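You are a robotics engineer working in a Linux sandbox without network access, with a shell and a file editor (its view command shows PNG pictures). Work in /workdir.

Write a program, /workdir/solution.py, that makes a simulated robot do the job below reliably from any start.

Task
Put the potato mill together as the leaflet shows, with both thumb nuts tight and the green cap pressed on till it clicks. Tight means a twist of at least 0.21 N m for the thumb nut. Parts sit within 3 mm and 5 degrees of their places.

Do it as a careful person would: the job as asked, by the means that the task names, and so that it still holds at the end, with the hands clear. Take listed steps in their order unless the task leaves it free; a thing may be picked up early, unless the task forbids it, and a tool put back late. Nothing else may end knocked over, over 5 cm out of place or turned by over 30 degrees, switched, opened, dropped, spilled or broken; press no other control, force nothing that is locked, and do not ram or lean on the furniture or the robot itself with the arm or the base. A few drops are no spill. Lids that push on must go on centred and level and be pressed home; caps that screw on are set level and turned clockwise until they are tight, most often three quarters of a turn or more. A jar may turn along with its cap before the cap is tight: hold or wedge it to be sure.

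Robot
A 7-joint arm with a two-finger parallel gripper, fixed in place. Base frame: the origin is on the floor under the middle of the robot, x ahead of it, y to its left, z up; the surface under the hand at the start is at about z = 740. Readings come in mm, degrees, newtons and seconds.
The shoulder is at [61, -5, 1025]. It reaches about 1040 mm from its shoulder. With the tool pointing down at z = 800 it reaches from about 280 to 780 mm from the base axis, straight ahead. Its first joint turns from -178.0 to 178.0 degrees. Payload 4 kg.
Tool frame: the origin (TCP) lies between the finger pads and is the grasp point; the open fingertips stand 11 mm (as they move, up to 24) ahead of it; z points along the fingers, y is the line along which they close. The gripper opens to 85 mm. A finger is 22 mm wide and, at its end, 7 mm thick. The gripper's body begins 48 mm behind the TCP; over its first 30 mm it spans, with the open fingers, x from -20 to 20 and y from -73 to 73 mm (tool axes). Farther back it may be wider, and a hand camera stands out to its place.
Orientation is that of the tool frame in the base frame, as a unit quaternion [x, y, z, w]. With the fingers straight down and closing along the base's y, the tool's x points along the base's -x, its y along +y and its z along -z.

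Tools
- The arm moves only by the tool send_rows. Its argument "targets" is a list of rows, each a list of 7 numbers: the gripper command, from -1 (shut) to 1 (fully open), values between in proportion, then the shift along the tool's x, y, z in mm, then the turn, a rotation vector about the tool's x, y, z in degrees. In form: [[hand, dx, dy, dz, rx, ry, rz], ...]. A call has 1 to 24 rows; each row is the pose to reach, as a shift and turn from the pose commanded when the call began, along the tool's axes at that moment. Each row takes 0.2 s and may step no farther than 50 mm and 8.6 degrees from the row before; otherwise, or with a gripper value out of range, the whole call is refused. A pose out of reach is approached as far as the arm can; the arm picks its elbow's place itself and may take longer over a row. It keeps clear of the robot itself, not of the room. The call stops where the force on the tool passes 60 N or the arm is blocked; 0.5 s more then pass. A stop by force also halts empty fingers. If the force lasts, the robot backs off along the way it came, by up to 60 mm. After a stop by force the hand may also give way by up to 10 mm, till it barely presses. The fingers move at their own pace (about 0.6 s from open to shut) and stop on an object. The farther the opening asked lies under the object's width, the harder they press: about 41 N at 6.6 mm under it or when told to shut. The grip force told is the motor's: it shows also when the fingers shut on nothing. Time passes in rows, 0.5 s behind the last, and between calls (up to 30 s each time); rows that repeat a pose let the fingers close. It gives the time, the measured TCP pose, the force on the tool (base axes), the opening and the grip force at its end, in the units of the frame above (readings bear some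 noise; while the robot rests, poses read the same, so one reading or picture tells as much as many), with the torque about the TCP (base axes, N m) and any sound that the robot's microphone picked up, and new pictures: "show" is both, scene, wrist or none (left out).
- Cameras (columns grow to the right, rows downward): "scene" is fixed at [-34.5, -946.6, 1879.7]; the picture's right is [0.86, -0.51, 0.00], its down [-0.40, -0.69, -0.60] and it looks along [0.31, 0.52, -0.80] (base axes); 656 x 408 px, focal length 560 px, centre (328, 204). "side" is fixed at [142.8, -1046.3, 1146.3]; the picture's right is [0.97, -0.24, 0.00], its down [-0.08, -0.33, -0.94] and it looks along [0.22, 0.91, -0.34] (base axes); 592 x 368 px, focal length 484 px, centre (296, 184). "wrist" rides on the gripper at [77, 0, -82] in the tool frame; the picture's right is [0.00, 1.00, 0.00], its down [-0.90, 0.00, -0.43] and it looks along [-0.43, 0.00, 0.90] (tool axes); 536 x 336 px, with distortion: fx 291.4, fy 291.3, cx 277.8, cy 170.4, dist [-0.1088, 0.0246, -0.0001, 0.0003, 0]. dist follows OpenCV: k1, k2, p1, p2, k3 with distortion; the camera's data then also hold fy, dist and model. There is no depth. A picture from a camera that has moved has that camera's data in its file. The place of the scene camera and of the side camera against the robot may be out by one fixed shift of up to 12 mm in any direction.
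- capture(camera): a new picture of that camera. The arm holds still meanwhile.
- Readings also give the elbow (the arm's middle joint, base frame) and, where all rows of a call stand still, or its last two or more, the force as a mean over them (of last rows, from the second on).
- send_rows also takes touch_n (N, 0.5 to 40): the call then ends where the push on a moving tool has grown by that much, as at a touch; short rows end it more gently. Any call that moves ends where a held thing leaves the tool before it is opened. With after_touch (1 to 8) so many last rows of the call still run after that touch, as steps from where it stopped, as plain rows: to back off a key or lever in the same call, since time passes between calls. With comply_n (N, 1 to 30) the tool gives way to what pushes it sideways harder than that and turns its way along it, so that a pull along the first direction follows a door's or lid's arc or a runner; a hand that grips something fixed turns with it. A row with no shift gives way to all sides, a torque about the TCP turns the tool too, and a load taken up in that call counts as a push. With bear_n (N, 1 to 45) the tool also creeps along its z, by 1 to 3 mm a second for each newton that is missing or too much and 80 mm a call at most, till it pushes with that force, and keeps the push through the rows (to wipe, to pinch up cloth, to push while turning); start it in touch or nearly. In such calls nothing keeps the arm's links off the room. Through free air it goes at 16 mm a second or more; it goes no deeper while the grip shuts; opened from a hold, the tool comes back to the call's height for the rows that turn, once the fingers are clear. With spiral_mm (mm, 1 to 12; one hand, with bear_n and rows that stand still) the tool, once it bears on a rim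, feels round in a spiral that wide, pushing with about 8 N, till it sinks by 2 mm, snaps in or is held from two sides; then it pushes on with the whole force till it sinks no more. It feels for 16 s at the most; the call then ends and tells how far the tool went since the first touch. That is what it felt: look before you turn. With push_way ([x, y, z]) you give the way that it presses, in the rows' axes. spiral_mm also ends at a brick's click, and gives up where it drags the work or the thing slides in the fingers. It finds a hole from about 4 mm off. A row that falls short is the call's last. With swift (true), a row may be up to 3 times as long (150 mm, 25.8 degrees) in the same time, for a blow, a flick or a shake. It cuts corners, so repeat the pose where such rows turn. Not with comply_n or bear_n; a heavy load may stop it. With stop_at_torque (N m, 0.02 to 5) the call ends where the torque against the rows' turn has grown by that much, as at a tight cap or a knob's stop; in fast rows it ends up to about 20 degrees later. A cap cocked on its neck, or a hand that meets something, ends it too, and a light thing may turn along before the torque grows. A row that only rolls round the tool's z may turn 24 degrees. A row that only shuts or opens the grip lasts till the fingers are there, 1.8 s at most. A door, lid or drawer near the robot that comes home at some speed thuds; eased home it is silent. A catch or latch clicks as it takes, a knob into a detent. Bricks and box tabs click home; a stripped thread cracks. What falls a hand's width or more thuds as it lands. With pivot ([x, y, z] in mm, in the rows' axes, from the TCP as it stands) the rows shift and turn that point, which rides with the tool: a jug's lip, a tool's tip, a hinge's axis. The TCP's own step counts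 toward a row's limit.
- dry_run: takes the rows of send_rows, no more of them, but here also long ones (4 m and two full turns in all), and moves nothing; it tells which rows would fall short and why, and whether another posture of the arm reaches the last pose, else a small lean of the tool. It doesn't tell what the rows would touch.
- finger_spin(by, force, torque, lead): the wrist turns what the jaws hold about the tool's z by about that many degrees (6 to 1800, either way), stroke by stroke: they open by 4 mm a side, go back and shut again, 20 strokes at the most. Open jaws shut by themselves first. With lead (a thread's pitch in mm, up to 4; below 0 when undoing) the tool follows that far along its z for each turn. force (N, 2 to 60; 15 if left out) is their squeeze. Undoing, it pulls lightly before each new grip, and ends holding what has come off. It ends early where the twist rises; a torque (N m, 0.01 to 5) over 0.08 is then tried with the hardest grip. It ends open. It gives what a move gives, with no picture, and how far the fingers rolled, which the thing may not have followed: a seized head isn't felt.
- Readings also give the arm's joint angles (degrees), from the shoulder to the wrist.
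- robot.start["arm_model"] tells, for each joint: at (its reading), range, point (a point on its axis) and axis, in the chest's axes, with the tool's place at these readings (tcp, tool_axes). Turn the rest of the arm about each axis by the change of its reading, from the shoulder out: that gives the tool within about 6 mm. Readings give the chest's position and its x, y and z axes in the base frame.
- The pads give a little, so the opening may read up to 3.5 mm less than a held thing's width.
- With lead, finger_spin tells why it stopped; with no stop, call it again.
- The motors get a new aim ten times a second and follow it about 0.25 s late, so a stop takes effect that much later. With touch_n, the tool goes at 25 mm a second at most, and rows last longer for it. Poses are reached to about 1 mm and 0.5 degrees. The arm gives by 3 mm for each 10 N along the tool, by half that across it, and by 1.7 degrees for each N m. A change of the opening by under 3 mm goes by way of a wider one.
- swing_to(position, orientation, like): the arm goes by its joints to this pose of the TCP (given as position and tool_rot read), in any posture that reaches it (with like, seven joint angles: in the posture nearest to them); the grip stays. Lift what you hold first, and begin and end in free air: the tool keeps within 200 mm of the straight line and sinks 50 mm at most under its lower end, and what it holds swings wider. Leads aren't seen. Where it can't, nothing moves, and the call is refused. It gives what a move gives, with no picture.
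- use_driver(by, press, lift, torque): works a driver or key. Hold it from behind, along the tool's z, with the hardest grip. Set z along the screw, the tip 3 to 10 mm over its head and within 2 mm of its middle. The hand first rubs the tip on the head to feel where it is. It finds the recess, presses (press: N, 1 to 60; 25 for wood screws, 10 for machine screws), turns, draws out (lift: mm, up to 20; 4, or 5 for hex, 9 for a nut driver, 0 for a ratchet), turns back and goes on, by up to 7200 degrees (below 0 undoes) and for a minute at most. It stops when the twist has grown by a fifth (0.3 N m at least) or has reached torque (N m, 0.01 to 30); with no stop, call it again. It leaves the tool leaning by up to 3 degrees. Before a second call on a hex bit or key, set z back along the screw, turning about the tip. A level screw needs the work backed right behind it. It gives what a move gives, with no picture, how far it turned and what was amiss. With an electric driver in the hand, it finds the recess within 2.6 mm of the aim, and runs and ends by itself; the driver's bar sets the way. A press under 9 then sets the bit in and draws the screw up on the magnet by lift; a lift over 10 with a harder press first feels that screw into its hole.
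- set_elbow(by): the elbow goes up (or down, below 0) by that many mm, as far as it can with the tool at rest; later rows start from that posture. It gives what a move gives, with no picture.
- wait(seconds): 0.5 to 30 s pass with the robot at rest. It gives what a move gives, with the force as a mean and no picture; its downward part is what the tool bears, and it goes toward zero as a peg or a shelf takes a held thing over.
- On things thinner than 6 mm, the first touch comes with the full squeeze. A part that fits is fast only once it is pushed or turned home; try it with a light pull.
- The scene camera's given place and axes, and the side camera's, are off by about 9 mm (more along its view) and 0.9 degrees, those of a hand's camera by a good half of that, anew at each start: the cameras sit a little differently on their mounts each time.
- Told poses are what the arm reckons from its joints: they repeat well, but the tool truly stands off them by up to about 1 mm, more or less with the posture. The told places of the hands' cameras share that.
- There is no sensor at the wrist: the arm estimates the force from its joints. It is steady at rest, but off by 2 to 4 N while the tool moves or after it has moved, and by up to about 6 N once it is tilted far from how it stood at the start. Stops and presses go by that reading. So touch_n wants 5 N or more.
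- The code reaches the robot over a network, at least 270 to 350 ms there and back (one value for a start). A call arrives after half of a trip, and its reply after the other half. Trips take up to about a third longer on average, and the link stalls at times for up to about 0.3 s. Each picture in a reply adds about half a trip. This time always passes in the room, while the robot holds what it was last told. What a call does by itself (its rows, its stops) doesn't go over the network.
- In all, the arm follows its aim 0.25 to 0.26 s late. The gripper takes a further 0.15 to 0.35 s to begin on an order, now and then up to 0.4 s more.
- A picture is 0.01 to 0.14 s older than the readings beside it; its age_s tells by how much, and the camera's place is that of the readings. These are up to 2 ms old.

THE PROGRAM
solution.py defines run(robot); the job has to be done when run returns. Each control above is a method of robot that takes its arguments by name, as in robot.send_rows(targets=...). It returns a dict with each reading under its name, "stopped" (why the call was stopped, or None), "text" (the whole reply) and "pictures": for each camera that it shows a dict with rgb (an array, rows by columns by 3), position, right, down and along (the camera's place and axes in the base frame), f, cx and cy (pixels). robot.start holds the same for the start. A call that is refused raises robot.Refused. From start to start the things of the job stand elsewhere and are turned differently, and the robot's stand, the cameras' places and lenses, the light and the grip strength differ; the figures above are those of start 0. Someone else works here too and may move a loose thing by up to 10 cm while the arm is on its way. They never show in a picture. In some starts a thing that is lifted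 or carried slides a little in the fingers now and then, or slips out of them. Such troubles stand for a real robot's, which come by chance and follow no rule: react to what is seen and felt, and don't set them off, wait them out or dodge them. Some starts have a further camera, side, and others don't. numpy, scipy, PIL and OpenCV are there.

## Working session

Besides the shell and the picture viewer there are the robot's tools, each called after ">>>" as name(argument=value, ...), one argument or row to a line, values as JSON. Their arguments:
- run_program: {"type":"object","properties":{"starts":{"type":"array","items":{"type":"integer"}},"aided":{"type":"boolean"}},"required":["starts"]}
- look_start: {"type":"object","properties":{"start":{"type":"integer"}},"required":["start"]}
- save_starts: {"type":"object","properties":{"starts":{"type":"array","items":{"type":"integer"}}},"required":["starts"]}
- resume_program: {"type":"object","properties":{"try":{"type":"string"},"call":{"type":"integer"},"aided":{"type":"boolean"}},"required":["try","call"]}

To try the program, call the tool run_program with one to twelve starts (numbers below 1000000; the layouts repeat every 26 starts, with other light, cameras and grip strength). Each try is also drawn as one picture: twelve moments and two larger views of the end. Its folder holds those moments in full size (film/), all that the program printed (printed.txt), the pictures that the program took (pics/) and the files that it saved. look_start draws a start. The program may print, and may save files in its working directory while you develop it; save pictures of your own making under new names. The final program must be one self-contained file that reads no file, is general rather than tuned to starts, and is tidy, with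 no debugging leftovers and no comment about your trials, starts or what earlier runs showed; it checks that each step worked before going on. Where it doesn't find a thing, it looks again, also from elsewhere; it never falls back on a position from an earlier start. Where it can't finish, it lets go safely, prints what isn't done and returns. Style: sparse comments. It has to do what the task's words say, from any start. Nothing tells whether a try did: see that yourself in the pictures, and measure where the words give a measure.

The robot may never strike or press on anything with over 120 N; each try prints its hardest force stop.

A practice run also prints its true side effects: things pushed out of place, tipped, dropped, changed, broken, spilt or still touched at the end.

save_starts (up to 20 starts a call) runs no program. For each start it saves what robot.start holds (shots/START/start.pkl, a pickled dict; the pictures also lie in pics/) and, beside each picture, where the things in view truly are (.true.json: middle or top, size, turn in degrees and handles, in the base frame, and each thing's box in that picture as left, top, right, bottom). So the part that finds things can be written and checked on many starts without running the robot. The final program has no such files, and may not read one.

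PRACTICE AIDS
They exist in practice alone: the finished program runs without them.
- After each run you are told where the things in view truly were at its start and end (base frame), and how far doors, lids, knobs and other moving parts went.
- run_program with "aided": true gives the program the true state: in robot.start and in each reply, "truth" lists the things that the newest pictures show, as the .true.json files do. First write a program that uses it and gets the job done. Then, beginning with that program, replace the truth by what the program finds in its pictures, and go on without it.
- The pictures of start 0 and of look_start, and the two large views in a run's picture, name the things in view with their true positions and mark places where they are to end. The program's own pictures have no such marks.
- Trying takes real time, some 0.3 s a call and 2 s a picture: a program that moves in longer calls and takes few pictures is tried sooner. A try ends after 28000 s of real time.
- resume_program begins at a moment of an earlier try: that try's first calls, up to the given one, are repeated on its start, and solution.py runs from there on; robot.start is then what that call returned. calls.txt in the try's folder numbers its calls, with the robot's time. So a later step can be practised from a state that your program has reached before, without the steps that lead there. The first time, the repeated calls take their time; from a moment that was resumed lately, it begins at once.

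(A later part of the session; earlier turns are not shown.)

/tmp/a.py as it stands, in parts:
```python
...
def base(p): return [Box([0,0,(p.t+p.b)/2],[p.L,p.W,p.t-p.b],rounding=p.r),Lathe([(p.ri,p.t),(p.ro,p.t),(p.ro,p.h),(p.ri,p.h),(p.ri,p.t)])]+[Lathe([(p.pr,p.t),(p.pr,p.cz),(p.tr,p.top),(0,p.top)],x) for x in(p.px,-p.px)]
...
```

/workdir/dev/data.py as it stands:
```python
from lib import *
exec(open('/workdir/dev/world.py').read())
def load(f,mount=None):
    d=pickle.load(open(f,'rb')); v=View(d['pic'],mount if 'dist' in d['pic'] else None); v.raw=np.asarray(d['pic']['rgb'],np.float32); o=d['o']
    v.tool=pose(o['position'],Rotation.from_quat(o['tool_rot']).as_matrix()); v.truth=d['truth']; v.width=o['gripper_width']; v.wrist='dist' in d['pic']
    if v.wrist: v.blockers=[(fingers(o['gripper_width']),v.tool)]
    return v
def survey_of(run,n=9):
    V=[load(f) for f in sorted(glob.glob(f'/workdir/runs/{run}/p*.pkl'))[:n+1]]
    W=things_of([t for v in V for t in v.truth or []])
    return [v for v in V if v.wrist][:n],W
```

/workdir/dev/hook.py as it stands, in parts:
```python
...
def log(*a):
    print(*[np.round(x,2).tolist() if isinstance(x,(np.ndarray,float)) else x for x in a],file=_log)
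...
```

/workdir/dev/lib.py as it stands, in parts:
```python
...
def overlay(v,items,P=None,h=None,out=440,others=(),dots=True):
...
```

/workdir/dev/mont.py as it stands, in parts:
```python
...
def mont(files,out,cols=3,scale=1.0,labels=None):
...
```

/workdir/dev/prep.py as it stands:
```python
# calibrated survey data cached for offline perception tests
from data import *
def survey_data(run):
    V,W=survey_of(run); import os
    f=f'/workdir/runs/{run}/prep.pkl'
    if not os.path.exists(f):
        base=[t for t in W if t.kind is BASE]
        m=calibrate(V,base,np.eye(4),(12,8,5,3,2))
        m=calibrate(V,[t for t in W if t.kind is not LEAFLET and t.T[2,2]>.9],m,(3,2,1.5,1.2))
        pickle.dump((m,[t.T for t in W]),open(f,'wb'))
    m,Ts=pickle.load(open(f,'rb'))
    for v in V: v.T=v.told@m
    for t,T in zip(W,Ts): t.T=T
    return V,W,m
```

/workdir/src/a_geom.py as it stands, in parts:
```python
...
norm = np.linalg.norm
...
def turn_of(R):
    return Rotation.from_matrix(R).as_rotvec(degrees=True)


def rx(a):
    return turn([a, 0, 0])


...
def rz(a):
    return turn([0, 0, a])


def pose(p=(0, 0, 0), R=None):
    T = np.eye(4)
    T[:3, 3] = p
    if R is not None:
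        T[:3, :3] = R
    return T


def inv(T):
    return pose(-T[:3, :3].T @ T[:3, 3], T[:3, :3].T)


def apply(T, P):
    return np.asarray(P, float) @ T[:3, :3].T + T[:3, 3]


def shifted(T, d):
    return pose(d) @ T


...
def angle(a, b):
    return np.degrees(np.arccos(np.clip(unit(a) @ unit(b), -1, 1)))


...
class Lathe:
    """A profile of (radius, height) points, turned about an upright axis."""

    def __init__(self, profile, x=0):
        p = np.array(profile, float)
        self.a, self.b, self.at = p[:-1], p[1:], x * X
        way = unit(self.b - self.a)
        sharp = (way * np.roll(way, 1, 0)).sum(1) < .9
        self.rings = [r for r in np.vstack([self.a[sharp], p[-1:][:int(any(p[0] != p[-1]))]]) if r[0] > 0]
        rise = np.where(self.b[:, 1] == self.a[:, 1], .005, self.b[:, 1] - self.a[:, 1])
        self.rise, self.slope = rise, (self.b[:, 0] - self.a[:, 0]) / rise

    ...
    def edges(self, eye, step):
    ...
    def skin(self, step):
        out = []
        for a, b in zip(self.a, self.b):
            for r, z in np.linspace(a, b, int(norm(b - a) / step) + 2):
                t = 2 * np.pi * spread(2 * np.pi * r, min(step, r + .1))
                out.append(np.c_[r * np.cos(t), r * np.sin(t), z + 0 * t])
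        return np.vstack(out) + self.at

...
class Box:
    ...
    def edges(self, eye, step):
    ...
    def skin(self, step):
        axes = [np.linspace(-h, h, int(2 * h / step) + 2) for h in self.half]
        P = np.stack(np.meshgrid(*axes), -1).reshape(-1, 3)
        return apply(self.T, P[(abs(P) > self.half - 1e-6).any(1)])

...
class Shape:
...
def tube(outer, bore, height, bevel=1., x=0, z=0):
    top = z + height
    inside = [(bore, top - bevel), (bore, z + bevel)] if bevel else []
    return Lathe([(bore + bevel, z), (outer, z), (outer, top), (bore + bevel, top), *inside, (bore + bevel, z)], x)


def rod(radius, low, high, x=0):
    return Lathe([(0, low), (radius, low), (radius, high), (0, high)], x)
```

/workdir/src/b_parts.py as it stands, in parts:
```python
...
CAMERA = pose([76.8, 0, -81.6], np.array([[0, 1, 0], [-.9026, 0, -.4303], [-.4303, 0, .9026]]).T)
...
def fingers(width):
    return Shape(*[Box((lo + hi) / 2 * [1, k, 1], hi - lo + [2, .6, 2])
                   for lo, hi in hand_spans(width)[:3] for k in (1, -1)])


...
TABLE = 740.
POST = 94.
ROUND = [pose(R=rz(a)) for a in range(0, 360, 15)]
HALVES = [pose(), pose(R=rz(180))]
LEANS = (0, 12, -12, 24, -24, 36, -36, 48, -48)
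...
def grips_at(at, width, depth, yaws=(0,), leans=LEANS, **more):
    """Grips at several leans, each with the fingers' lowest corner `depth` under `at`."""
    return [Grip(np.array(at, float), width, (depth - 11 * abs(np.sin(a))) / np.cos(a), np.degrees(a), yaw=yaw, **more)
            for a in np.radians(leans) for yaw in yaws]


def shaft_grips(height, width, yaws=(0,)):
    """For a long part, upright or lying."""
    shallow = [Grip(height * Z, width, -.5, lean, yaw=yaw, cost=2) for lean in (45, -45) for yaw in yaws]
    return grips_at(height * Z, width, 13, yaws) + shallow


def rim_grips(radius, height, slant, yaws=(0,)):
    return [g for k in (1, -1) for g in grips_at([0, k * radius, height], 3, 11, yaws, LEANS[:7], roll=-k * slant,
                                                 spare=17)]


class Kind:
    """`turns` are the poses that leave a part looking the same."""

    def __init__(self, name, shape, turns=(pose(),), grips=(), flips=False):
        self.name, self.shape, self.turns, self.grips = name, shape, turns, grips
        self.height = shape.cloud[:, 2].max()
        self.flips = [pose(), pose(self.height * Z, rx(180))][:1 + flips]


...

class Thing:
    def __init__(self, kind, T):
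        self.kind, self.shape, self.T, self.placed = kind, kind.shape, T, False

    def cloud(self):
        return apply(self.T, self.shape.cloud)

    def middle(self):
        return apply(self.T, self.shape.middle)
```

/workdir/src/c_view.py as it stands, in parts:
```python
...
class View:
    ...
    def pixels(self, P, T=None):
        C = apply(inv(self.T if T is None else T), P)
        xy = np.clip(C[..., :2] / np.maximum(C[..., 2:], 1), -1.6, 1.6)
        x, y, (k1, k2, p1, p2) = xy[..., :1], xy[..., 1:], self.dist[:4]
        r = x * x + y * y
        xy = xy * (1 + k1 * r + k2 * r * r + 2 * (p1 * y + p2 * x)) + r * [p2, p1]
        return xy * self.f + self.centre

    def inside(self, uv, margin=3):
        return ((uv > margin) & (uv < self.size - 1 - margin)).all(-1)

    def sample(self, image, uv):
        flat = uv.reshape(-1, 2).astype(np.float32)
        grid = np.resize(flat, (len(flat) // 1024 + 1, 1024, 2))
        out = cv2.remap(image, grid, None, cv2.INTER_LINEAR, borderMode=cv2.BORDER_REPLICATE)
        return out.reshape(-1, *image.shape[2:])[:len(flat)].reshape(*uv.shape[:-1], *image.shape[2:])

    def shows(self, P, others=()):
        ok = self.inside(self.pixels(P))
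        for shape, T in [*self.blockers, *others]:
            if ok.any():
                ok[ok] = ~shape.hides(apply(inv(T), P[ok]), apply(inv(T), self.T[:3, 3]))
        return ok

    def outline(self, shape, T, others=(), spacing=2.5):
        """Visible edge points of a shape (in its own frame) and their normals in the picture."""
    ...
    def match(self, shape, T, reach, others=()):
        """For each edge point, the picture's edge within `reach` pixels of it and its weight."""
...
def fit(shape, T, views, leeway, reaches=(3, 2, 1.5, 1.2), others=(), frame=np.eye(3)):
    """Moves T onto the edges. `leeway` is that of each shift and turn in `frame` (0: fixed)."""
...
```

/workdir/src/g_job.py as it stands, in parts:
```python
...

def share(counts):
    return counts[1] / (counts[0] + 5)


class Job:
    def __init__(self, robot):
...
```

View /workdir/view/a.png

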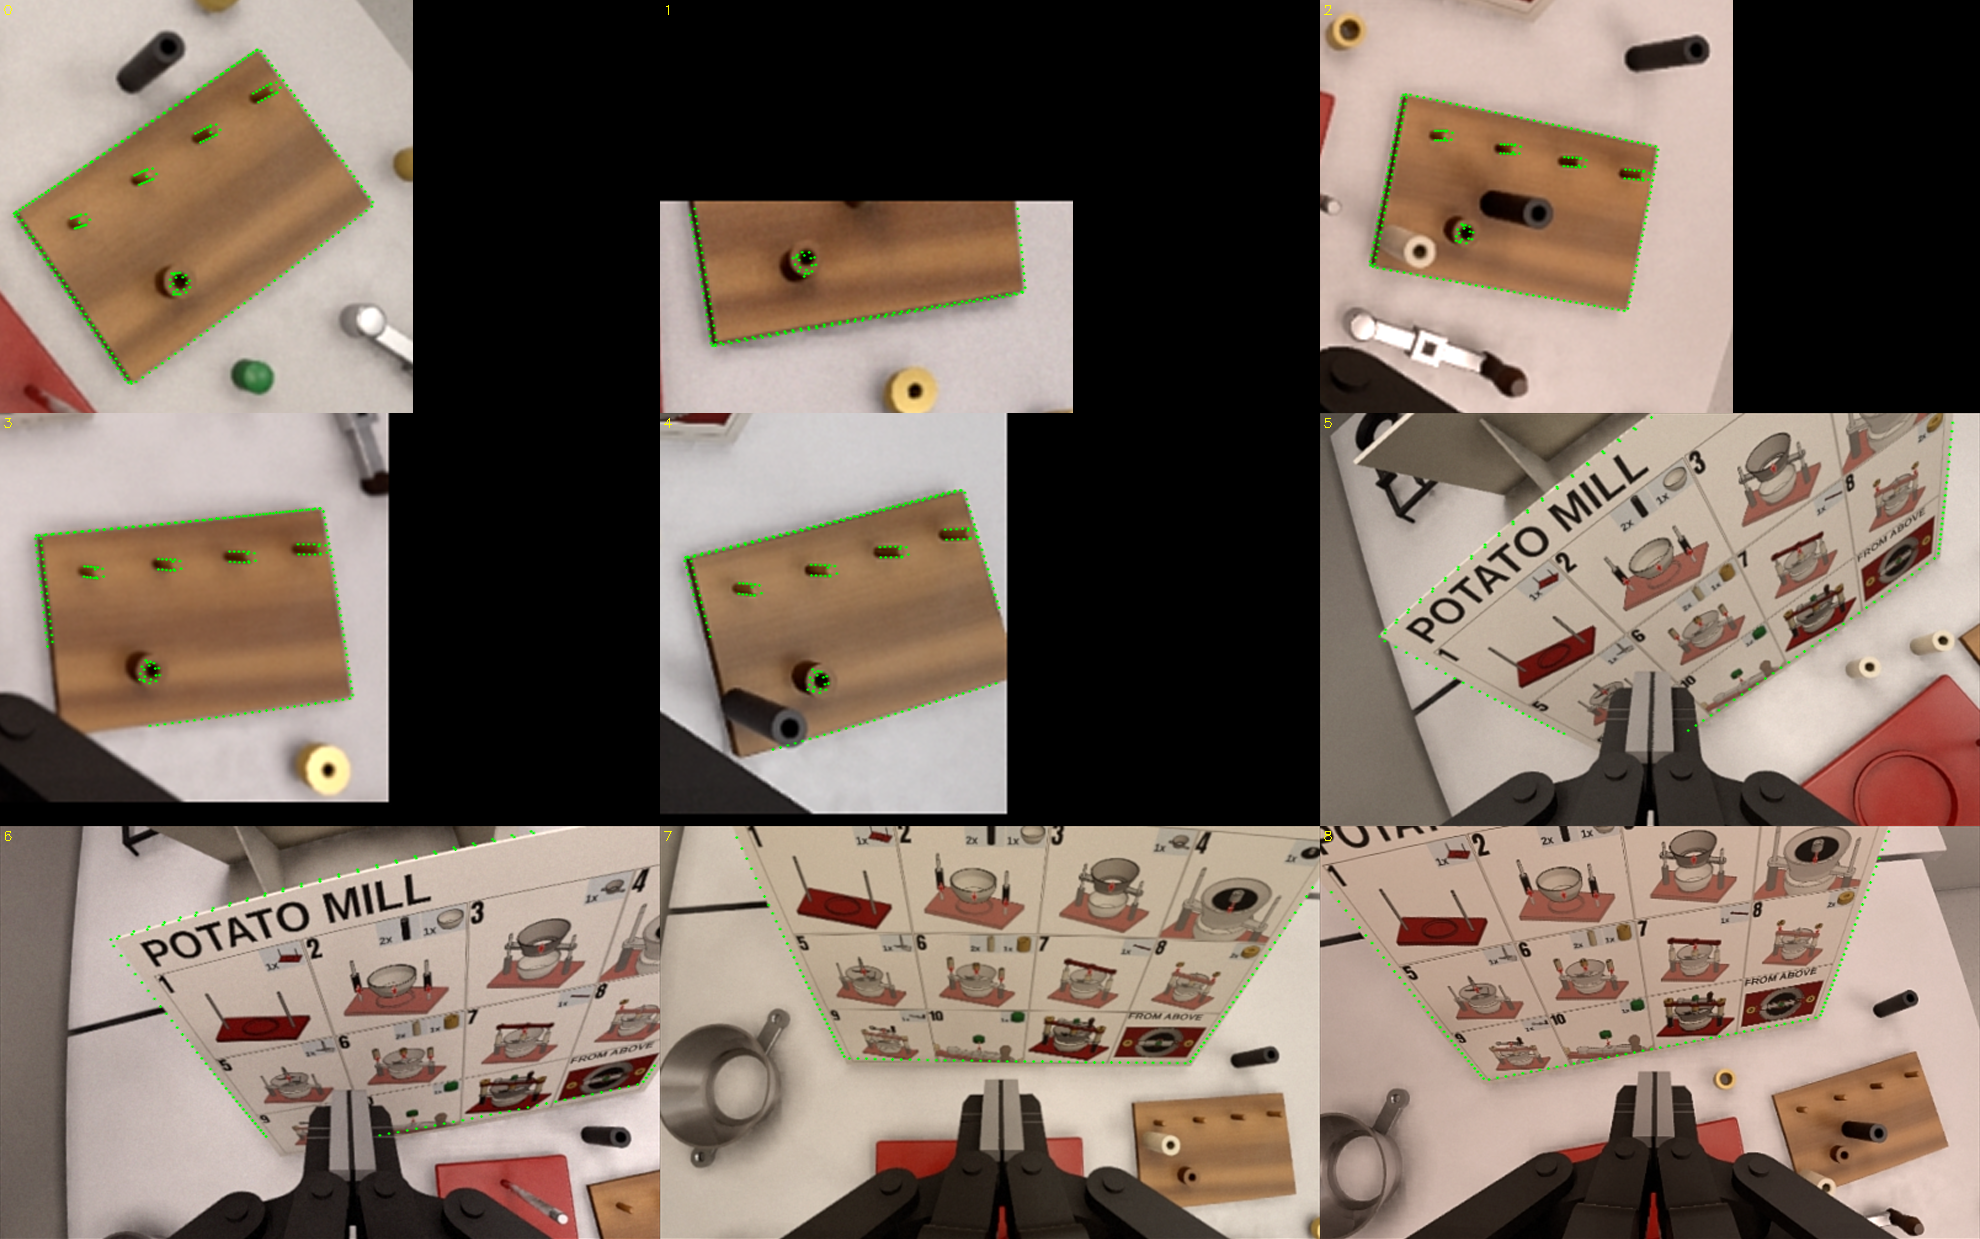

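```bash
cd /workdir && python - <<'E'
p='src/a_geom.py'; s=open(p).read()
s=s.replace('''    def __init__(self, profile, x=0):
        p = np.array(profile, float)
        self.a, self.b, self.at = p[:-1], p[1:], x * X''','''    def __init__(self, profile, x=0, y=0):
        p = np.array(profile, float)
        self.a, self.b, self.at = p[:-1], p[1:], x * X + y * Y''')
s=s.replace('''def rod(radius, low, high, x=0):
    return Lathe([(0, low), (radius, low), (radius, high), (0, high)], x)''','''def rod(radius, low, high, x=0, y=0):
    return Lathe([(0, low), (radius, low), (radius, high), (0, high)], x, y)''')
open(p,'w').write(s)

p='src/b_parts.py'; s=open(p).read()
a=s.index('class Kind:'); b=s.index('class Thing:')
s=s[:a]+'''# Colour tests on the logs of brightness (l), red over green (a) and green over blue (b), all 0 for the table.
TINTS = {
    "red": lambda l, a, b: (a > .25) & (b < .45 * a),
    "green": lambda l, a, b: a < -.12,
    "brass": lambda l, a, b: (b > .2) & (a < .55 * b),
    "cream": lambda l, a, b: (b > .08) & (b < .42) & (a < .6 * b) & (l > -1.2),
    "wood": lambda l, a, b: (a > .14) & (b > .8 * a) & (b < 1.9 * a),
    "black": lambda l, a, b: (l < -1) & (a < .3),
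    "grey": lambda l, a, b: (abs(a) < .15) & (abs(b) < .09) & (l > -1.6),
    "paper": lambda l, a, b: (b > .025) & (b < .12) & (l > -.6),
}


class Kind:
    """`turns` are the poses that leave a part looking the same, `rests` the tilts (about x) at which it can lie."""

    def __init__(self, name, tint, shape, turns=(pose(),), grips=(), rests=(), flips=False):
        self.name, self.tint, self.shape, self.turns, self.grips = name, tint, shape, turns, grips
        self.height, self.rests = shape.cloud[:, 2].max(), (0, *rests)
        self.flips = [pose(), pose(self.height * Z, rx(180))][:1 + flips]

    def lying(self, spot, tilt, yaw):
        """The pose with the part's middle over a spot on a surface."""
        R = rz(yaw) @ rx(tilt)
        return pose(spot - R @ self.shape.middle * [1, 1, 0] - (self.shape.cloud @ R[2]).min() * Z, R)

    def yaws(self, tilt, step):
        if tilt % 180 == 0 and self.turns is ROUND:
            return [0]
        same = len(self.flips) > 1 or tilt % 180 == 0 and self.turns is HALVES
        return np.arange(0, 180 if same else 360, step)


FINE = range(0, 180, 10)
BASE = Kind("base", "red", Shape(
    Box(11 * Z, [234.5, 139.5, 14], rounding=3.7), tube(50, 46.3, 6.3, 0, z=18), rod(2, 0, 4),
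    *[Lathe([(4, 18), (4, 160), (3, 162), (0, 162)], x) for x in (POST, -POST)]), HALVES)
BLACK = Kind("black sleeve", "black", Shape(tube(10, 4.4, 60)), ROUND, shaft_grips(50, 20), [90], True)
CREAM = Kind("cream sleeve", "cream", Shape(tube(10, 4.4, 52)), ROUND, shaft_grips(42, 20), [90], True)
COLLAR = Kind("brass collar", "brass", Shape(tube(11.2, 6.2, 24)), ROUND, shaft_grips(17, 22.4), [90], True)
BOWL = Kind("bowl", "grey", Shape(
    Lathe([(0, 0), (41, 0), (57, 28.6), (60, 52), (57.5, 52), (54.3, 29.4), (38.8, 3.3), (0, 3.3)])),
    ROUND, rim_grips(57.8, 45, 7.3), [180])
HOPPER = Kind("hopper", "grey", Shape(
    Lathe([(39.5, 0), (50, 0), (50, 10), (69, 52), (65.5, 52), (47.8, 10), (47.8, 4), (39.5, 4), (39.5, 0)]),
    *[s for k in (1, -1) for s in (tube(13, 4.7, 8, 1.2, k * POST), Box([k * 68, 0, 4], [36, 20, 8]))]),
    HALVES, rim_grips(64, 45, 24, range(-60, 61, 15)))
SIEVE = Kind("sieve disc", "grey", Shape(tube(46, 4.4, 3, 0), tube(11, 4.4, 16, 1.6, z=3)), ROUND,
             grips_at(13 * Z, 22, 8))
SPINDLE = Kind("spindle", "grey", Shape(
    Lathe([(0, 0), (3, 0), (4, 2), (4, 16.3), (0, 16.3)]), rod(11.9, 16.3, 28.2), rod(5.9, 28.2, 69.5),
    Box(76.4 * Z, [7.8, 7.8, 13.8]), Lathe([(0, 83.3), (3, 83.3), (3, 93.5), (2.1, 95), (0, 95)]),
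    *[Box([k * 27.5, 0, 13.3], [28.2, 29.4, 2.3], rx(k * 42.4)) for k in (1, -1)]),
    HALVES, shaft_grips(55, 12, FINE), [97])
BRIDGE = Kind("bridge", "red", Shape(
    tube(17, 6.6, 12, 1.8),
    *[s for k in (1, -1) for s in (tube(14, 4.5, 12, 1.8, k * POST), Box([k * 48, 0, 6], [72, 17, 12]))]),
    HALVES, grips_at([42, 0, 6], 17, 4) + grips_at([-42, 0, 6], 17, 4, cost=2)
    + grips_at(6 * Z, 34, 4, (30, -30, 45, -45), cost=4), flips=True)
NUT = Kind("thumb nut", "brass", Shape(tube(8.5, 4.3, 4.4, 0), tube(14.7, 4.3, 10.6, z=4.4)), ROUND,
           grips_at(10 * Z, 29, 7, leans=(0,)) + grips_at(10 * Z, 29, 7, leans=LEANS[1:], cost=20), [180, 90])
CRANK = Kind("crank", "grey", Shape(
    Box(7 * Z, [21.5, 21.5, 14]), Box(5 * Z, [104, 12, 10]), rod(10.7, 0, 17, -52),
    Lathe([(0, 0), (8.8, 0), (8.8, 14), (6.3, 26), (10.9, 39.5), (6, 50), (0, 50)], 52)),
    grips=grips_at(7 * Z, 21.5, 5) + grips_at(7 * Z, 21.5, 5, (180,), cost=1.5)
    + [g for a in range(0, 360, 15) for g in grips_at(rz(-a) @ [-52, 0, 9], 21.4, 7, (a,), LEANS[1::2], cost=9)],
    rests=[90, -90])
CAP = Kind("cap", "green", Shape(Lathe([(0, 12), (3.2, 12), (3.2, 0), (10, 0), (10, 15), (8.5, 17), (4, 18), (0, 18)])),
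           ROUND, grips_at(9 * Z, 20, 6.5), [180, 90])
STAND = Kind("parts stand", "wood", Shape(
    Box(5 * Z, [200, 125, 10]), Lathe([(9.5, 10), (9.5, 23), (4.4, 23), (4.4, 10)], -44.5, -27),
    *[rod(3.4, 10, 32, x, 37.5) for x in (-75, -25, 25, 75)]))
LEAFLET = Kind("leaflet", "paper", Shape(Box([0, -18, 134.5], [420, 3, 297], rx(-29)), Box([0, 45, 90], [4, 100, 180])))


'''+s[b:]
open(p,'w').write(s)
E
cat > src/f_find.py <<'E'


# ---------------------------------------------------------------- finding things

def share(counts):
    return counts[1] / (counts[0] + 5)


def blurred(image, sigma):
    return cv2.GaussianBlur(np.float32(image), (0, 0), sigma)


def grown(mask, size):
    return cv2.dilate(np.float32(mask), np.ones((size, size)))


def edge_field(view):
    """Each pixel's edge direction as a double-angle vector, of length near 1 on a clear edge."""
    root = np.sqrt(view.rgb + 8)
    gx, gy = cv2.Sobel(root, -1, 1, 0), cv2.Sobel(root, -1, 0, 1)
    power = (gx * gx + gy * gy).sum(2)
    field = np.dstack([(gx * gx - gy * gy).sum(2), 2 * (gx * gy).sum(2)])
    return field / (power + 1.5 + 8 * np.median(power))[..., None]


def scan(shape, poses, fields, axes, span, step):
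    """Slides each pose over a grid along two axes; returns (score, pose) where it best meets the edges."""
    ticks = np.arange(-(span // step), span // step + 1) * step
    grid = np.stack(np.meshgrid(ticks, ticks), -1).reshape(-1, 2)
    found = []
    for T in poses:
        score = np.zeros(len(grid))
        for view, field in fields:
            P, n = view.outline(shape, T, spacing=max(3, shape.radius / 10))
            P = apply(T, P)
            slopes = np.stack([(view.pixels(P + a) - view.pixels(P - a)).ravel() / 2 for a in axes])
            seen = view.sample(field, view.pixels(P) + (grid @ slopes).reshape(len(grid), -1, 2))
            score += seen[..., 0] @ (n[:, 0] ** 2 - n[:, 1] ** 2) + seen[..., 1] @ (2 * n.prod(1)) - .1 * len(P)
        found.append((score.max(), shifted(T, grid[score.argmax()] @ axes)))
    return sorted(found, key=lambda f: -f[0])


class Search:
    """Looks for things in a set of pictures, within `reach` of a place."""

    def __init__(self, views, place, reach, floors=(0, 11)):
        self.views, self.floors = views, floors
        ticks = np.arange(-reach, reach, 3.)
        self.ground = np.dstack([*np.meshgrid(ticks + place[0], ticks + place[1]), np.full([len(ticks)] * 2, TABLE)])
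        self.area = (norm(self.ground - place, axis=2) < reach + 30) & (norm(self.ground[..., :2], axis=2) > 150)
        logs = {v: np.log(blurred(v.rgb, .6) + 4) @ np.float32([[0, 1, 0], [1, -1, 1], [0, 0, -1]]) for v in views}
        lit = {v: np.median(c[c[..., 0] > np.percentile(c[..., 0], 65)], 0) for v, c in logs.items()}
        white = np.median(list(lit.values()), 0)
        self.colours = {v: np.moveaxis(c - [lit[v][0], *white[1:]], 2, 0) for v, c in logs.items()}
        self.edges = {v: edge_field(v) for v in views}

    def tinted(self, view, kind):
        return TINTS[kind.tint](*self.colours[view])

    def seeds(self, kind, height, things, count):
        """Spots where the views agree on a patch of the kind's colour and size at some height."""
        total, weight = np.zeros((2, *self.area.shape))
        for view in self.views:
            mask = self.tinted(view, kind)
            if kind.tint == "grey":
                mask = mask * grown(norm(self.edges[view], axis=2) > .5, 3)
            uv = view.pixels(self.ground + height * Z)
            seen = view.inside(uv) * view.sample(view.clear(), uv)
            total += seen * np.sqrt(view.sample(blurred(mask, 1), uv))
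            weight += seen
        agreed = (total / (weight + .5)) ** 2
        for t in things:
            if t.kind is LEAFLET:
                P = apply(inv(t.T), self.ground)
                agreed[(P[..., 1] > -95) & (abs(P[..., 0]) < 215)] = 0
            elif t.kind.tint == kind.tint or t.kind not in (BASE, STAND, BRIDGE) and not t.placed:
                ij = ((t.cloud() - self.ground[0, 0]) / 3).round().astype(int)[:, :2]
                ij = ij[((ij >= 0) & (ij < len(agreed))).all(1)]
                taken = np.zeros_like(agreed)
                taken[ij[:, 1], ij[:, 0]] = 1
                agreed[grown(taken, 3) > 0] = 0
        size = np.sqrt(np.ptp(kind.shape.cloud, axis=0)[:2].prod()) / 8
        blobs = (blurred(agreed, size) - blurred(agreed, 2.5 * size)) * self.area
        peaks = (blobs == ndimage.maximum_filter(blobs, int(3 * size))) & (blobs > .15 * blobs.max())
        return self.ground[peaks][np.argsort(-blobs[peaks])[:count]]

    def best_views(self, P, things):
        others = [(t.shape, t.T) for t in things]
        around = P + 25 * np.array([X, -X, Y, -Y, Z])
        shown = {v: v.shows(around, others).mean() ** 2 / norm(v.T[:3, 3] - P) for v in self.views}
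        return sorted((v for v in self.views if shown[v]), key=shown.get)[-4:]

    def judge(self, thing, views, things):
        """Edge points in view, and those of them that lie on an edge of the thing's colour."""
        counts = np.zeros(2)
        for view in views:
            P, n, uv, w = view.match(thing.shape, thing.T, 2, thing.neighbours(things))
            near = abs(((view.pixels(apply(thing.T, P)) - uv) * n).sum(1)) < 1.1
            counts += len(P), view.sample(grown(self.tinted(view, thing.kind), 7), uv) @ (near & (w > 0))
        return counts

    def candidate(self, kind, seed, floor, things):
        radius = kind.shape.radius
        views, step = self.best_views(seed + (floor + 15) * Z, things), np.clip(radius / 20, 2, 6)
        fields = [(v, blurred(self.edges[v] * grown(self.tinted(v, kind), 7)[..., None],
                              .7 * step * v.f[0] / norm(v.T[:3, 3] - seed))) for v in views]
        found = []
        for tilt in kind.rests:
            poses = [kind.lying(seed + floor * Z, tilt, yaw) for yaw in kind.yaws(tilt, 100 * step / radius)]
            T = scan(kind.shape, poses, fields, np.array([X, Y]), 12 + .6 * radius, step)[0][1]
            found.append(self.settle(Thing(kind, T), views, things))
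        return max(found, key=lambda f: f[0])

    def settle(self, thing, views, things):
        """Fits a thing to the views; returns the evidence for it, the share of its edges found, and the thing."""
        thing.T = fit(thing.shape, thing.T, views, thing.leeway(5), (4, 2.5, 1.5), thing.neighbours(things))
        counts = self.judge(thing, views, things)
        return (counts[1] - .4 * counts[0]) / max(len(views), 2), share(counts), thing

    def find(self, wanted, things, count=4):
        """Adds to `things` those of the wanted kinds that show; returns the kinds that did not."""
        wanted, found = list(wanted), []
        for kind in dict.fromkeys(wanted):
            for floor in self.floors if kind.shape.radius < 70 else [0]:
                height = floor + min(kind.height / 2, 15)
                for seed in self.seeds(kind, height, things, count + wanted.count(kind) - 1):
                    found.append(self.candidate(kind, seed, floor, things))
        self.found = found
        for _, support, thing in sorted(found, key=lambda f: -f[0]):
            if thing.kind in wanted and support > .42 and all(norm(thing.middle() - t.middle()) > 16 for t in things):
                wanted.remove(thing.kind)
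                things.append(thing)
        return wanted
E
python - <<'E'
p='/workdir/src/b_parts.py'; s=open(p).read()
s+='''
    def neighbours(self, things):
        return [(t.shape, t.T) for t in things
                if t is not self and norm(t.middle() - self.middle()) < t.shape.radius + self.shape.radius + 90]

    def leeway(self, mm):
        """How far each shift and turn may be off for a thing at rest."""
        level = abs(self.T[2, 2]) > .995
        return [mm, mm, .7 if level else 1.5, *[0 if level else 4] * 2, 0 if level and self.kind.turns is ROUND else mm]
'''
open(p,'w').write(s)
p='/workdir/src/c_view.py'; s=open(p).read()
s=s.replace('''    def shows(self, P, others=()):''','''    def clear(self):
        """1 where the fingers leave the picture free."""
        mask = np.ones(self.rgb.shape[:2], np.float32)
        for shape, T in self.blockers:
            for solid in shape.solids:
                cv2.fillConvexPoly(mask, cv2.convexHull(np.int32(self.pixels(apply(T, solid.skin(20))))), 0)
        return mask

    def shows(self, P, others=()):''')
s=s.replace('''        flat = uv.reshape(-1, 2).astype(np.float32)
        grid = np.resize(flat, (len(flat) // 1024 + 1, 1024, 2))
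        out = cv2.remap(image, grid, None, cv2.INTER_LINEAR, borderMode=cv2.BORDER_REPLICATE)
        return out.reshape(-1, *image.shape[2:])[:len(flat)].reshape(*uv.shape[:-1], *image.shape[2:])''','''        if not uv.size:
            return np.zeros(uv.shape[:-1] + image.shape[2:])
        out = cv2.remap(image, np.float32(uv).reshape(len(uv), -1, 2), None, cv2.INTER_LINEAR,
                        borderMode=cv2.BORDER_REPLICATE)
        return out.reshape(uv.shape[:-1] + image.shape[2:])''')
open(p,'w').write(s)
p='/workdir/src/g_job.py'; s=open(p).read()
s=s.replace('''def share(counts):
    return counts[1] / (counts[0] + 5)


''','')
open(p,'w').write(s)
E
cat > dev/findtest.py <<'E'
from prep import *
import time
def report(found,W,S):
    for t in found:
        c=[w for w in W if w.kind is t.kind]
        f=[f for f in S.found if f[2] is t][0]
        rival=max([g[:2] for g in S.found if g[2].kind is t.kind and all(norm(g[2].middle()-w.middle())>20 for w in c)],default=(0,0))
        if not c: print('   ',t.kind.name,'no truth',t.middle().round(),np.round(f[:2],2)); continue
        w=min(c,key=lambda w:norm(w.middle()-t.middle())); e=norm(w.middle()-t.middle())
        a=min(norm(turn_of(t.T[:3,:3].T@(w.T@F@s)[:3,:3])) for F in t.kind.flips for s in t.kind.turns)
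        if t.kind.turns is ROUND: a=min(angle(t.T[:3,2],(w.T@F)[:3,2]) for F in t.kind.flips)
        bad=e>2.5 or a>4 or f[1]<.55 or rival[1]>.4
        if bad or VERB: print('   ','BAD' if e>5 or a>8 else '',t.kind.name,'err',round(e,1),round(a,1),'ev',np.round(f[:2],2),'rival',np.round(rival,2))
VERB=len(sys.argv)<=2
for run in sys.argv[1:]:
    V,W,m=survey_data(run); base=[t for t in W if t.kind is BASE][0]
    t0=time.time(); S=Search(V,base.T[:3,3],620); things=[]; print(run)
    for wave in ([BASE],[LEAFLET,STAND],[BRIDGE,HOPPER,BOWL,SIEVE],[BLACK,BLACK,CREAM,CREAM,NUT,NUT,COLLAR,CAP],[CRANK,SPINDLE]):
        n=len(things); t1=time.time(); miss=S.find(wave,things)
        report(things[n:],W,S)
        if miss or VERB: print('    missing',[k.name for k in miss],round(time.time()-t1,1))
    print('  t',round(time.time()-t0),flush=True)
E
export OMP_NUM_THREADS=1 OPENBLAS_NUM_THREADS=1; python dev/findtest.py 008_start0
```

```text
008_start0
     base err 0.3 0.0 ev [161.7    0.91] rival [0 0]
    missing [] 1.1
     parts stand err 1.0 0.0 ev [144.4    0.92] rival [0 0]
     leaflet err 2.9 2.0 ev [10.13  0.5 ] rival [-3.5   0.35]
    missing [] 4.4
     hopper err 0.9 0.0 ev [112.6   0.8] rival [-24.2    0.26]
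     bridge err 0.6 0.0 ev [104.25   0.88] rival [-20.4   0. ]
     sieve disc err 0.6 0.0 ev [61.73  0.83] rival [0.4 0.4]
    BAD bowl err 205.5 180.0 ev [24.6  0.6] rival [24.6  0.6]
    missing [] 5.2
     cream sleeve err 0.2 0.0 ev [32.08  0.88] rival [7.2  0.53]
     black sleeve err 0.2 0.0 ev [31.85  0.96] rival [6.7  0.74]
     cream sleeve err 0.2 0.0 ev [30.37  0.83] rival [7.2  0.53]
     brass collar err 0.1 0.0 ev [29.2   0.95] rival [12.53  0.64]
     thumb nut err 0.1 0.0 ev [25.4  0.9] rival [9.18 0.55]
     thumb nut err 0.1 0.0 ev [24.07  0.85] rival [9.18 0.55]
     cap err 0.2 0.0 ev [20.15  0.85] rival [0 0]
    BAD black sleeve err 532.7 89.9 ev [6.7  0.74] rival [6.7  0.74]
    missing [] 9.4
     spindle err 0.4 0.2 ev [70.73  0.85] rival [11.6   0.48]
     crank err 0.5 0.0 ev [50.59  0.89] rival [8.43 0.51]
    missing [] 28.2
  t 48
```

```bash
cd /workdir && export OMP_NUM_THREADS=1 OPENBLAS_NUM_THREADS=1; cat > dev/t1.py <<'E'
from prep import *
V,W,m=survey_data(sys.argv[1])
mont([overlay(v,[(t.shape,t.T) for t in W],out=640) for v in V],'view/a.png',3)
E
python dev/t1.py 008_start0; (python dev/findtest.py 008_start{1,2,3,4,5} > /tmp/f1.txt 2>&1 & python dev/findtest.py 008_start{6,7,8,9,10,11} > /tmp/f2.txt 2>&1; wait); cat /tmp/f1.txt /tmp/f2.txt | grep -E 'BAD|start|missing|no truth|leaflet|Error'
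```

```text
008_start1
     leaflet err 2.5 1.1 ev [14.56  0.54] rival [2.01 0.42]
ValueError: need at least one array to concatenate
008_start6
    BAD leaflet err 5.5 0.1 ev [3.93 0.43] rival [-3.97  0.33]
008_start7
    BAD leaflet err 7.7 0.6 ev [6.49 0.47] rival [-6.69  0.31]
ValueError: need at least one array to concatenate
```

View /workdir/view/a.png

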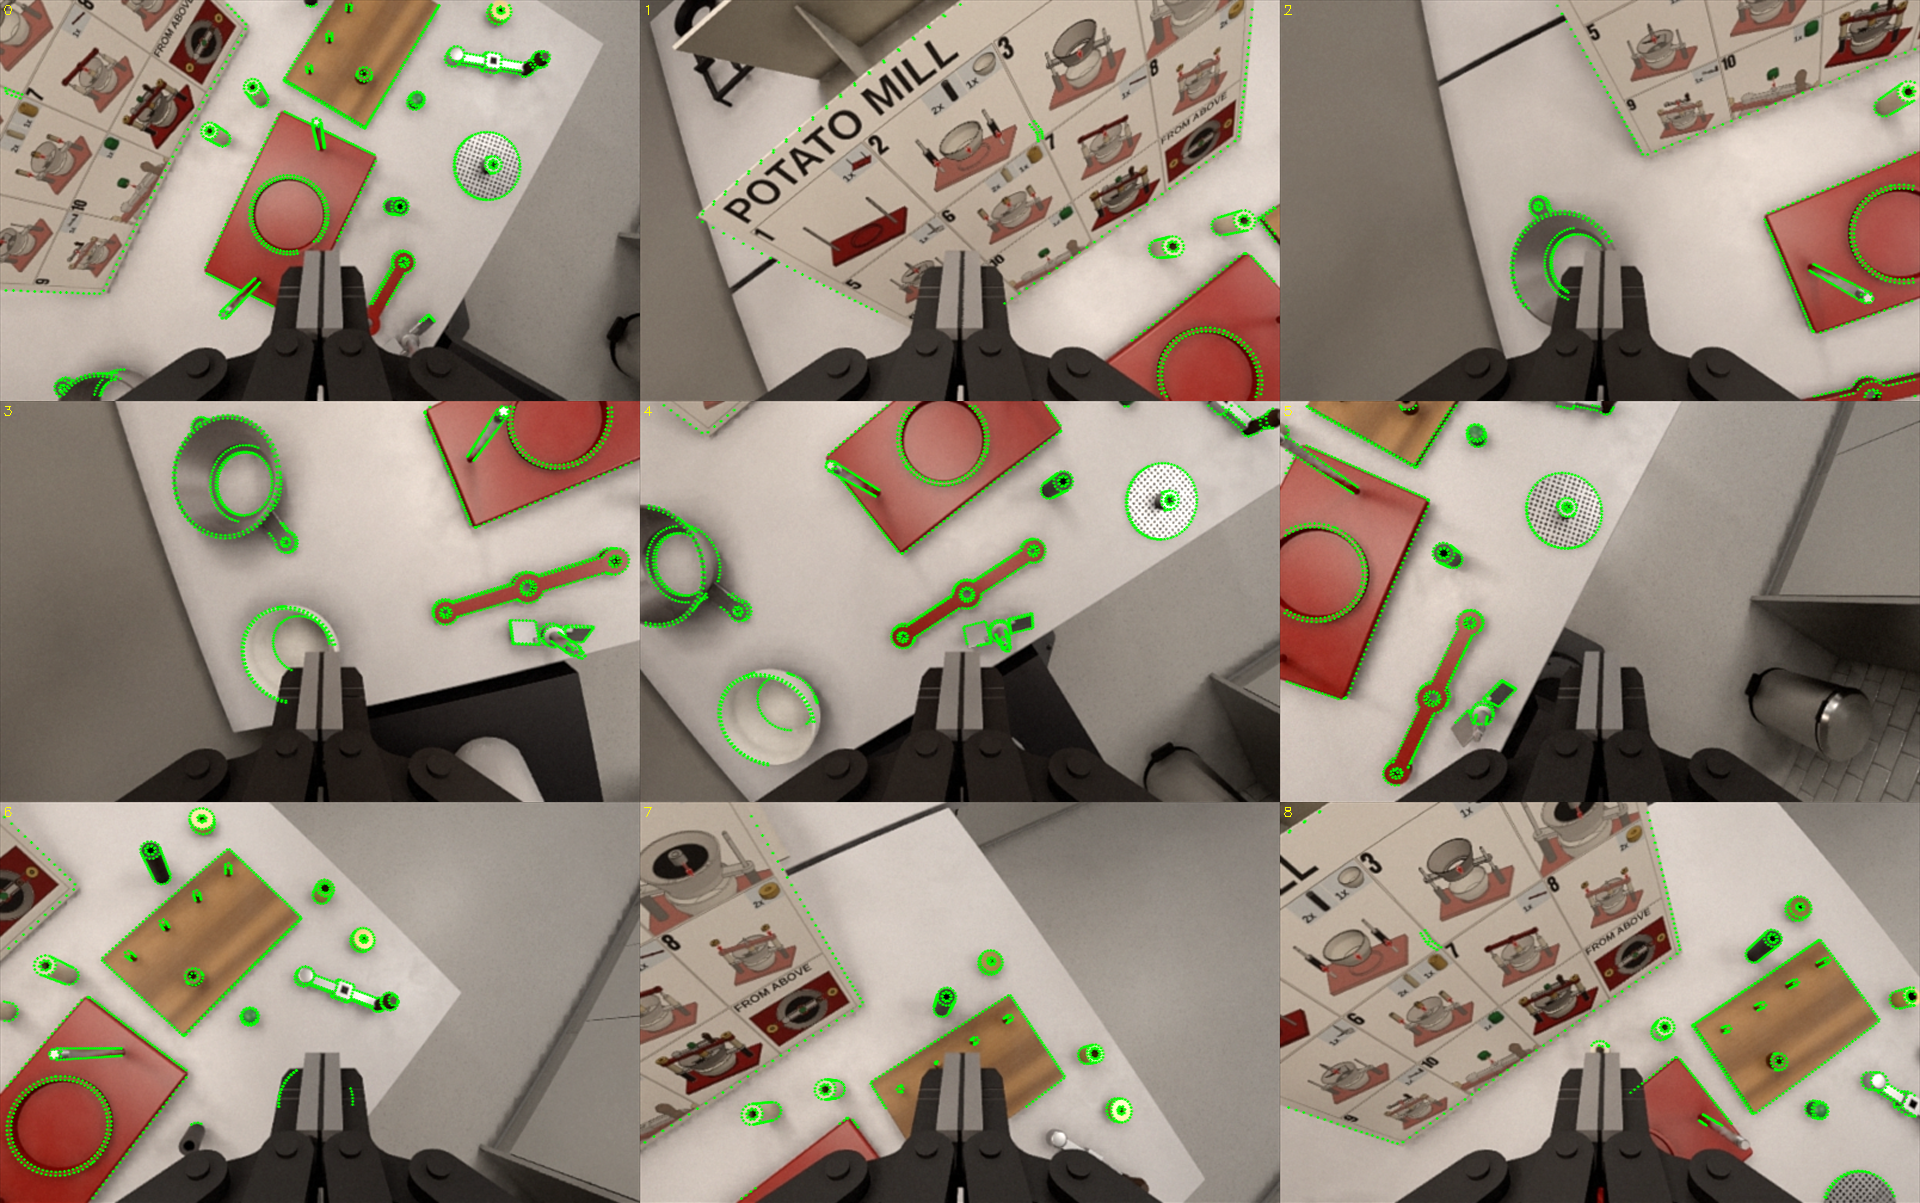

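```bash
cd /workdir && export OMP_NUM_THREADS=1 OPENBLAS_NUM_THREADS=1; cat > dev/t1.py <<'E'
from prep import *
run='011_start1'; m=np.load(f'runs/{run}/mount.npy')
V=[load(f,m) for f in sorted(glob.glob(f'runs/{run}/p*.pkl'))]
ims=[];L=[]
for w in (0,5,19,30,36,44):
    c=[v for v in V if abs(v.width-w)<1.6]
    v=max(c,key=lambda v:np.percentile(v.rgb[180:].sum(2),62))
    T=v.told@inv(CAMERA)
    im=overlay(v,[],out=900)
    im=(255*(im/255)**.6).astype(np.uint8)
    for i,s in enumerate(fingers(v.width).solids):
        cv2.polylines(im,[cv2.convexHull(np.int32(v.pixels(apply(T,s.skin(20)))*900/536))],True,[(0,255,0),(0,0,255),(255,0,0)][i//2%3],1)
    ims.append(im[280:]); L.append(str(v.width))
mont(ims,'view/a.png',2,1,L)
E
python dev/t1.py
```

```text
(no output)
```

View /workdir/view/a.png

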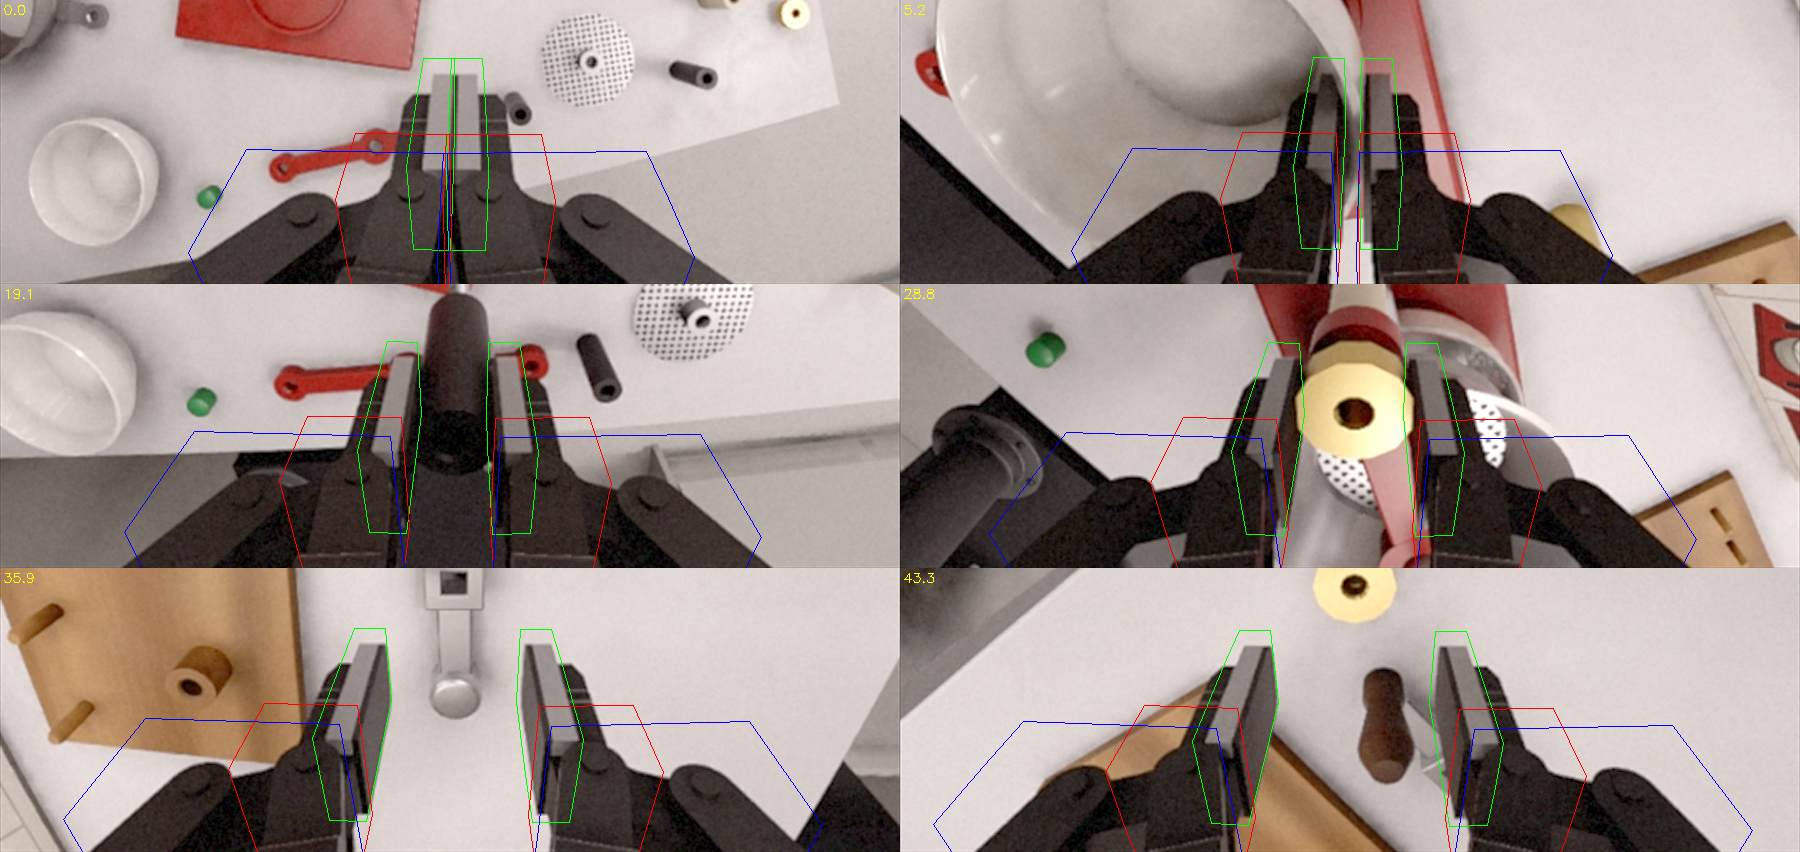

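```bash
cd /workdir && export OMP_NUM_THREADS=1 OPENBLAS_NUM_THREADS=1; cat > dev/t1.py <<'E'
from prep import *
for run in [f'008_start{s}' for s in range(12)]+['011_start0','011_start1','011_start6']:
    V=[load(f) for f in sorted(glob.glob(f'runs/{run}/p*.pkl'))[:40]]; V=[v for v in V if v.wrist]
    A=np.vstack([np.c_[v.tool[:3,:3],np.eye(3)] for v in V]); b=np.hstack([v.told[:3,3]-v.tool[:3,3] for v in V])
    x=np.linalg.lstsq(A,b,rcond=None)[0]; r=np.array([turn_of(CAMERA[:3,:3].T@v.tool[:3,:3].T@v.told[:3,:3]) for v in V])
    rw=np.array([turn_of(v.told[:3,:3]@CAMERA[:3,:3].T@v.tool[:3,:3].T) for v in V])
    print(run,'c',x[:3].round(1),'bias',x[3:].round(1),'res',(A@x-b).std().round(2),'rot',r.mean(0).round(2),r.std(0).round(2),'world',rw.mean(0).round(2),rw.std(0).round(2),V[0].f,V[0].centre)
E
python dev/t1.py
```

```text
Traceback (most recent call last):
  File "/workdir/dev/t1.py", line 3, in <module>
    V=[load(f) for f in sorted(glob.glob(f'runs/{run}/p*.pkl'))[:40]]; V=[v for v in V if v.wrist]
       ~~~~^^^
  File "/workdir/dev/data.py", line 4, in load
    d=pickle.load(open(f,'rb')); v=View(d['pic'],mount if 'dist' in d['pic'] else None); v.raw=np.asarray(d['pic']['rgb'],np.float32); o=d['o']
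                                        ~^^^^^^^
TypeError: tuple indices must be integers or slices, not str
```

```bash
cd /workdir && export OMP_NUM_THREADS=1 OPENBLAS_NUM_THREADS=1; for f in runs/*/prep.pkl; do mv $f ${f%prep.pkl}cal.pkl; done; sed -i 's/prep.pkl/cal.pkl/' dev/prep.py; python dev/t1.py
```

```text
008_start0 c [ 77.2   0.3 -81.8] bias [ 1.3 -0.2 -1.2] res 0.16 rot [-0.02 -0.07  0.08] [0.04 0.05 0.07] world [ 0.07 -0.01 -0.07] [0.06 0.06 0.06] [291.4 291.3] [277.8 170.4]
008_start1 c [ 77.2   0.6 -81.8] bias [-0.4 -1.5 -1.2] res 0.3 rot [-0.06  0.04  0.05] [0.04 0.06 0.04] world [-0.05 -0.06 -0.04] [0.05 0.05 0.03] [291.4 291.3] [277.8 170.4]
008_start2 c [ 76.8   0.4 -82.1] bias [-1.2  1.9 -1.6] res 0.31 rot [ 0.04  0.07 -0.02] [0.07 0.05 0.05] world [-0.03 -0.07  0.03] [0.04 0.07 0.06] [291.4 291.3] [277.8 170.4]
008_start3 c [ 77.4   1.1 -81.3] bias [-0.5 -1.4 -0.9] res 0.32 rot [ 0.02  0.09 -0.08] [0.08 0.05 0.06] world [ 0.   -0.09  0.1 ] [0.08 0.04 0.06] [291.4 291.3] [277.8 170.4]
008_start4 c [ 76.9   0.3 -82.2] bias [-0.8  1.7 -1.5] res 0.23 rot [0.02 0.02 0.01] [0.06 0.05 0.05] world [-0.   -0.03  0.  ] [0.05 0.06 0.05] [291.4 291.3] [277.8 170.4]
008_start5 c [ 77.8   0.2 -81.6] bias [ 0.3 -1.9 -1.2] res 0.31 rot [ 0.    0.06 -0.07] [0.11 0.06 0.07] world [ 0.01 -0.06  0.09] [0.12 0.06 0.05] [291.4 291.3] [277.8 170.4]
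008_start6 c [ 77.5   0.4 -82.2] bias [-0.8 -1.9 -2. ] res 0.31 rot [-0.   -0.01 -0.02] [0.07 0.1  0.04] world [-0.   -0.    0.04] [0.07 0.09 0.05] [291.4 291.3] [277.8 170.4]
008_start7 c [ 77.8   0.2 -81.8] bias [ 0.6  0.7 -1.7] res 0.26 rot [ 0.03  0.03 -0.11] [0.07 0.04 0.05] world [-0.   -0.05  0.12] [0.04 0.05 0.04] [291.4 291.3] [277.8 170.4]
008_start8 c [ 76.4  -0.1 -82.3] bias [-1.5  1.3 -1.4] res 0.46 rot [-0.02 -0.01 -0.  ] [0.12 0.13 0.1 ] world [-0.03  0.    0.03] [0.12 0.14 0.09] [291.4 291.3] [277.8 170.4]
008_start9 c [ 76.7   0.7 -81.4] bias [-2.  -0.  -0.4] res 0.35 rot [-0.1   0.15 -0.04] [0.13 0.08 0.04] world [-0.11 -0.15  0.07] [0.11 0.07 0.04] [291.4 291.3] [277.8 170.4]
008_start10 c [ 77.2   0.1 -82. ] bias [ 0.4 -1.5 -1.5] res 0.32 rot [ 0.01  0.02 -0.01] [0.07 0.06 0.05] world [ 0.01 -0.03  0.02] [0.07 0.06 0.05] [291.4 291.3] [277.8 170.4]
008_start11 c [ 77.4   0.3 -81.9] bias [-1.5  0.5 -1.5] res 0.26 rot [-0.02 -0.04  0.03] [0.05 0.08 0.06] world [ 0.05  0.   -0.02] [0.08 0.06 0.06] [291.4 291.3] [277.8 170.4]
011_start0 c [ 76.8   0.1 -81.7] bias [ 1.3 -0.5 -0.9] res 0.26 rot [-0.   -0.08  0.04] [0.07 0.06 0.05] world [ 0.07 -0.04 -0.06] [0.05 0.06 0.05] [291.4 291.3] [277.8 170.4]
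011_start1 c [ 76.7  -0.1 -81.7] bias [ 0.2 -1.2 -0.9] res 0.23 rot [-0.04  0.01  0.06] [0.05 0.08 0.06] world [-0.06 -0.04 -0.05] [0.06 0.05 0.05] [291.4 291.3] [277.8 170.4]
011_start6 c [ 76.9  -0.  -81.5] bias [-0.3 -1.6 -1. ] res 0.26 rot [-0.    0.01 -0.03] [0.06 0.06 0.04] world [-0.02  0.01  0.03] [0.06 0.05 0.04] [291.4 291.3] [277.8 170.4]
```

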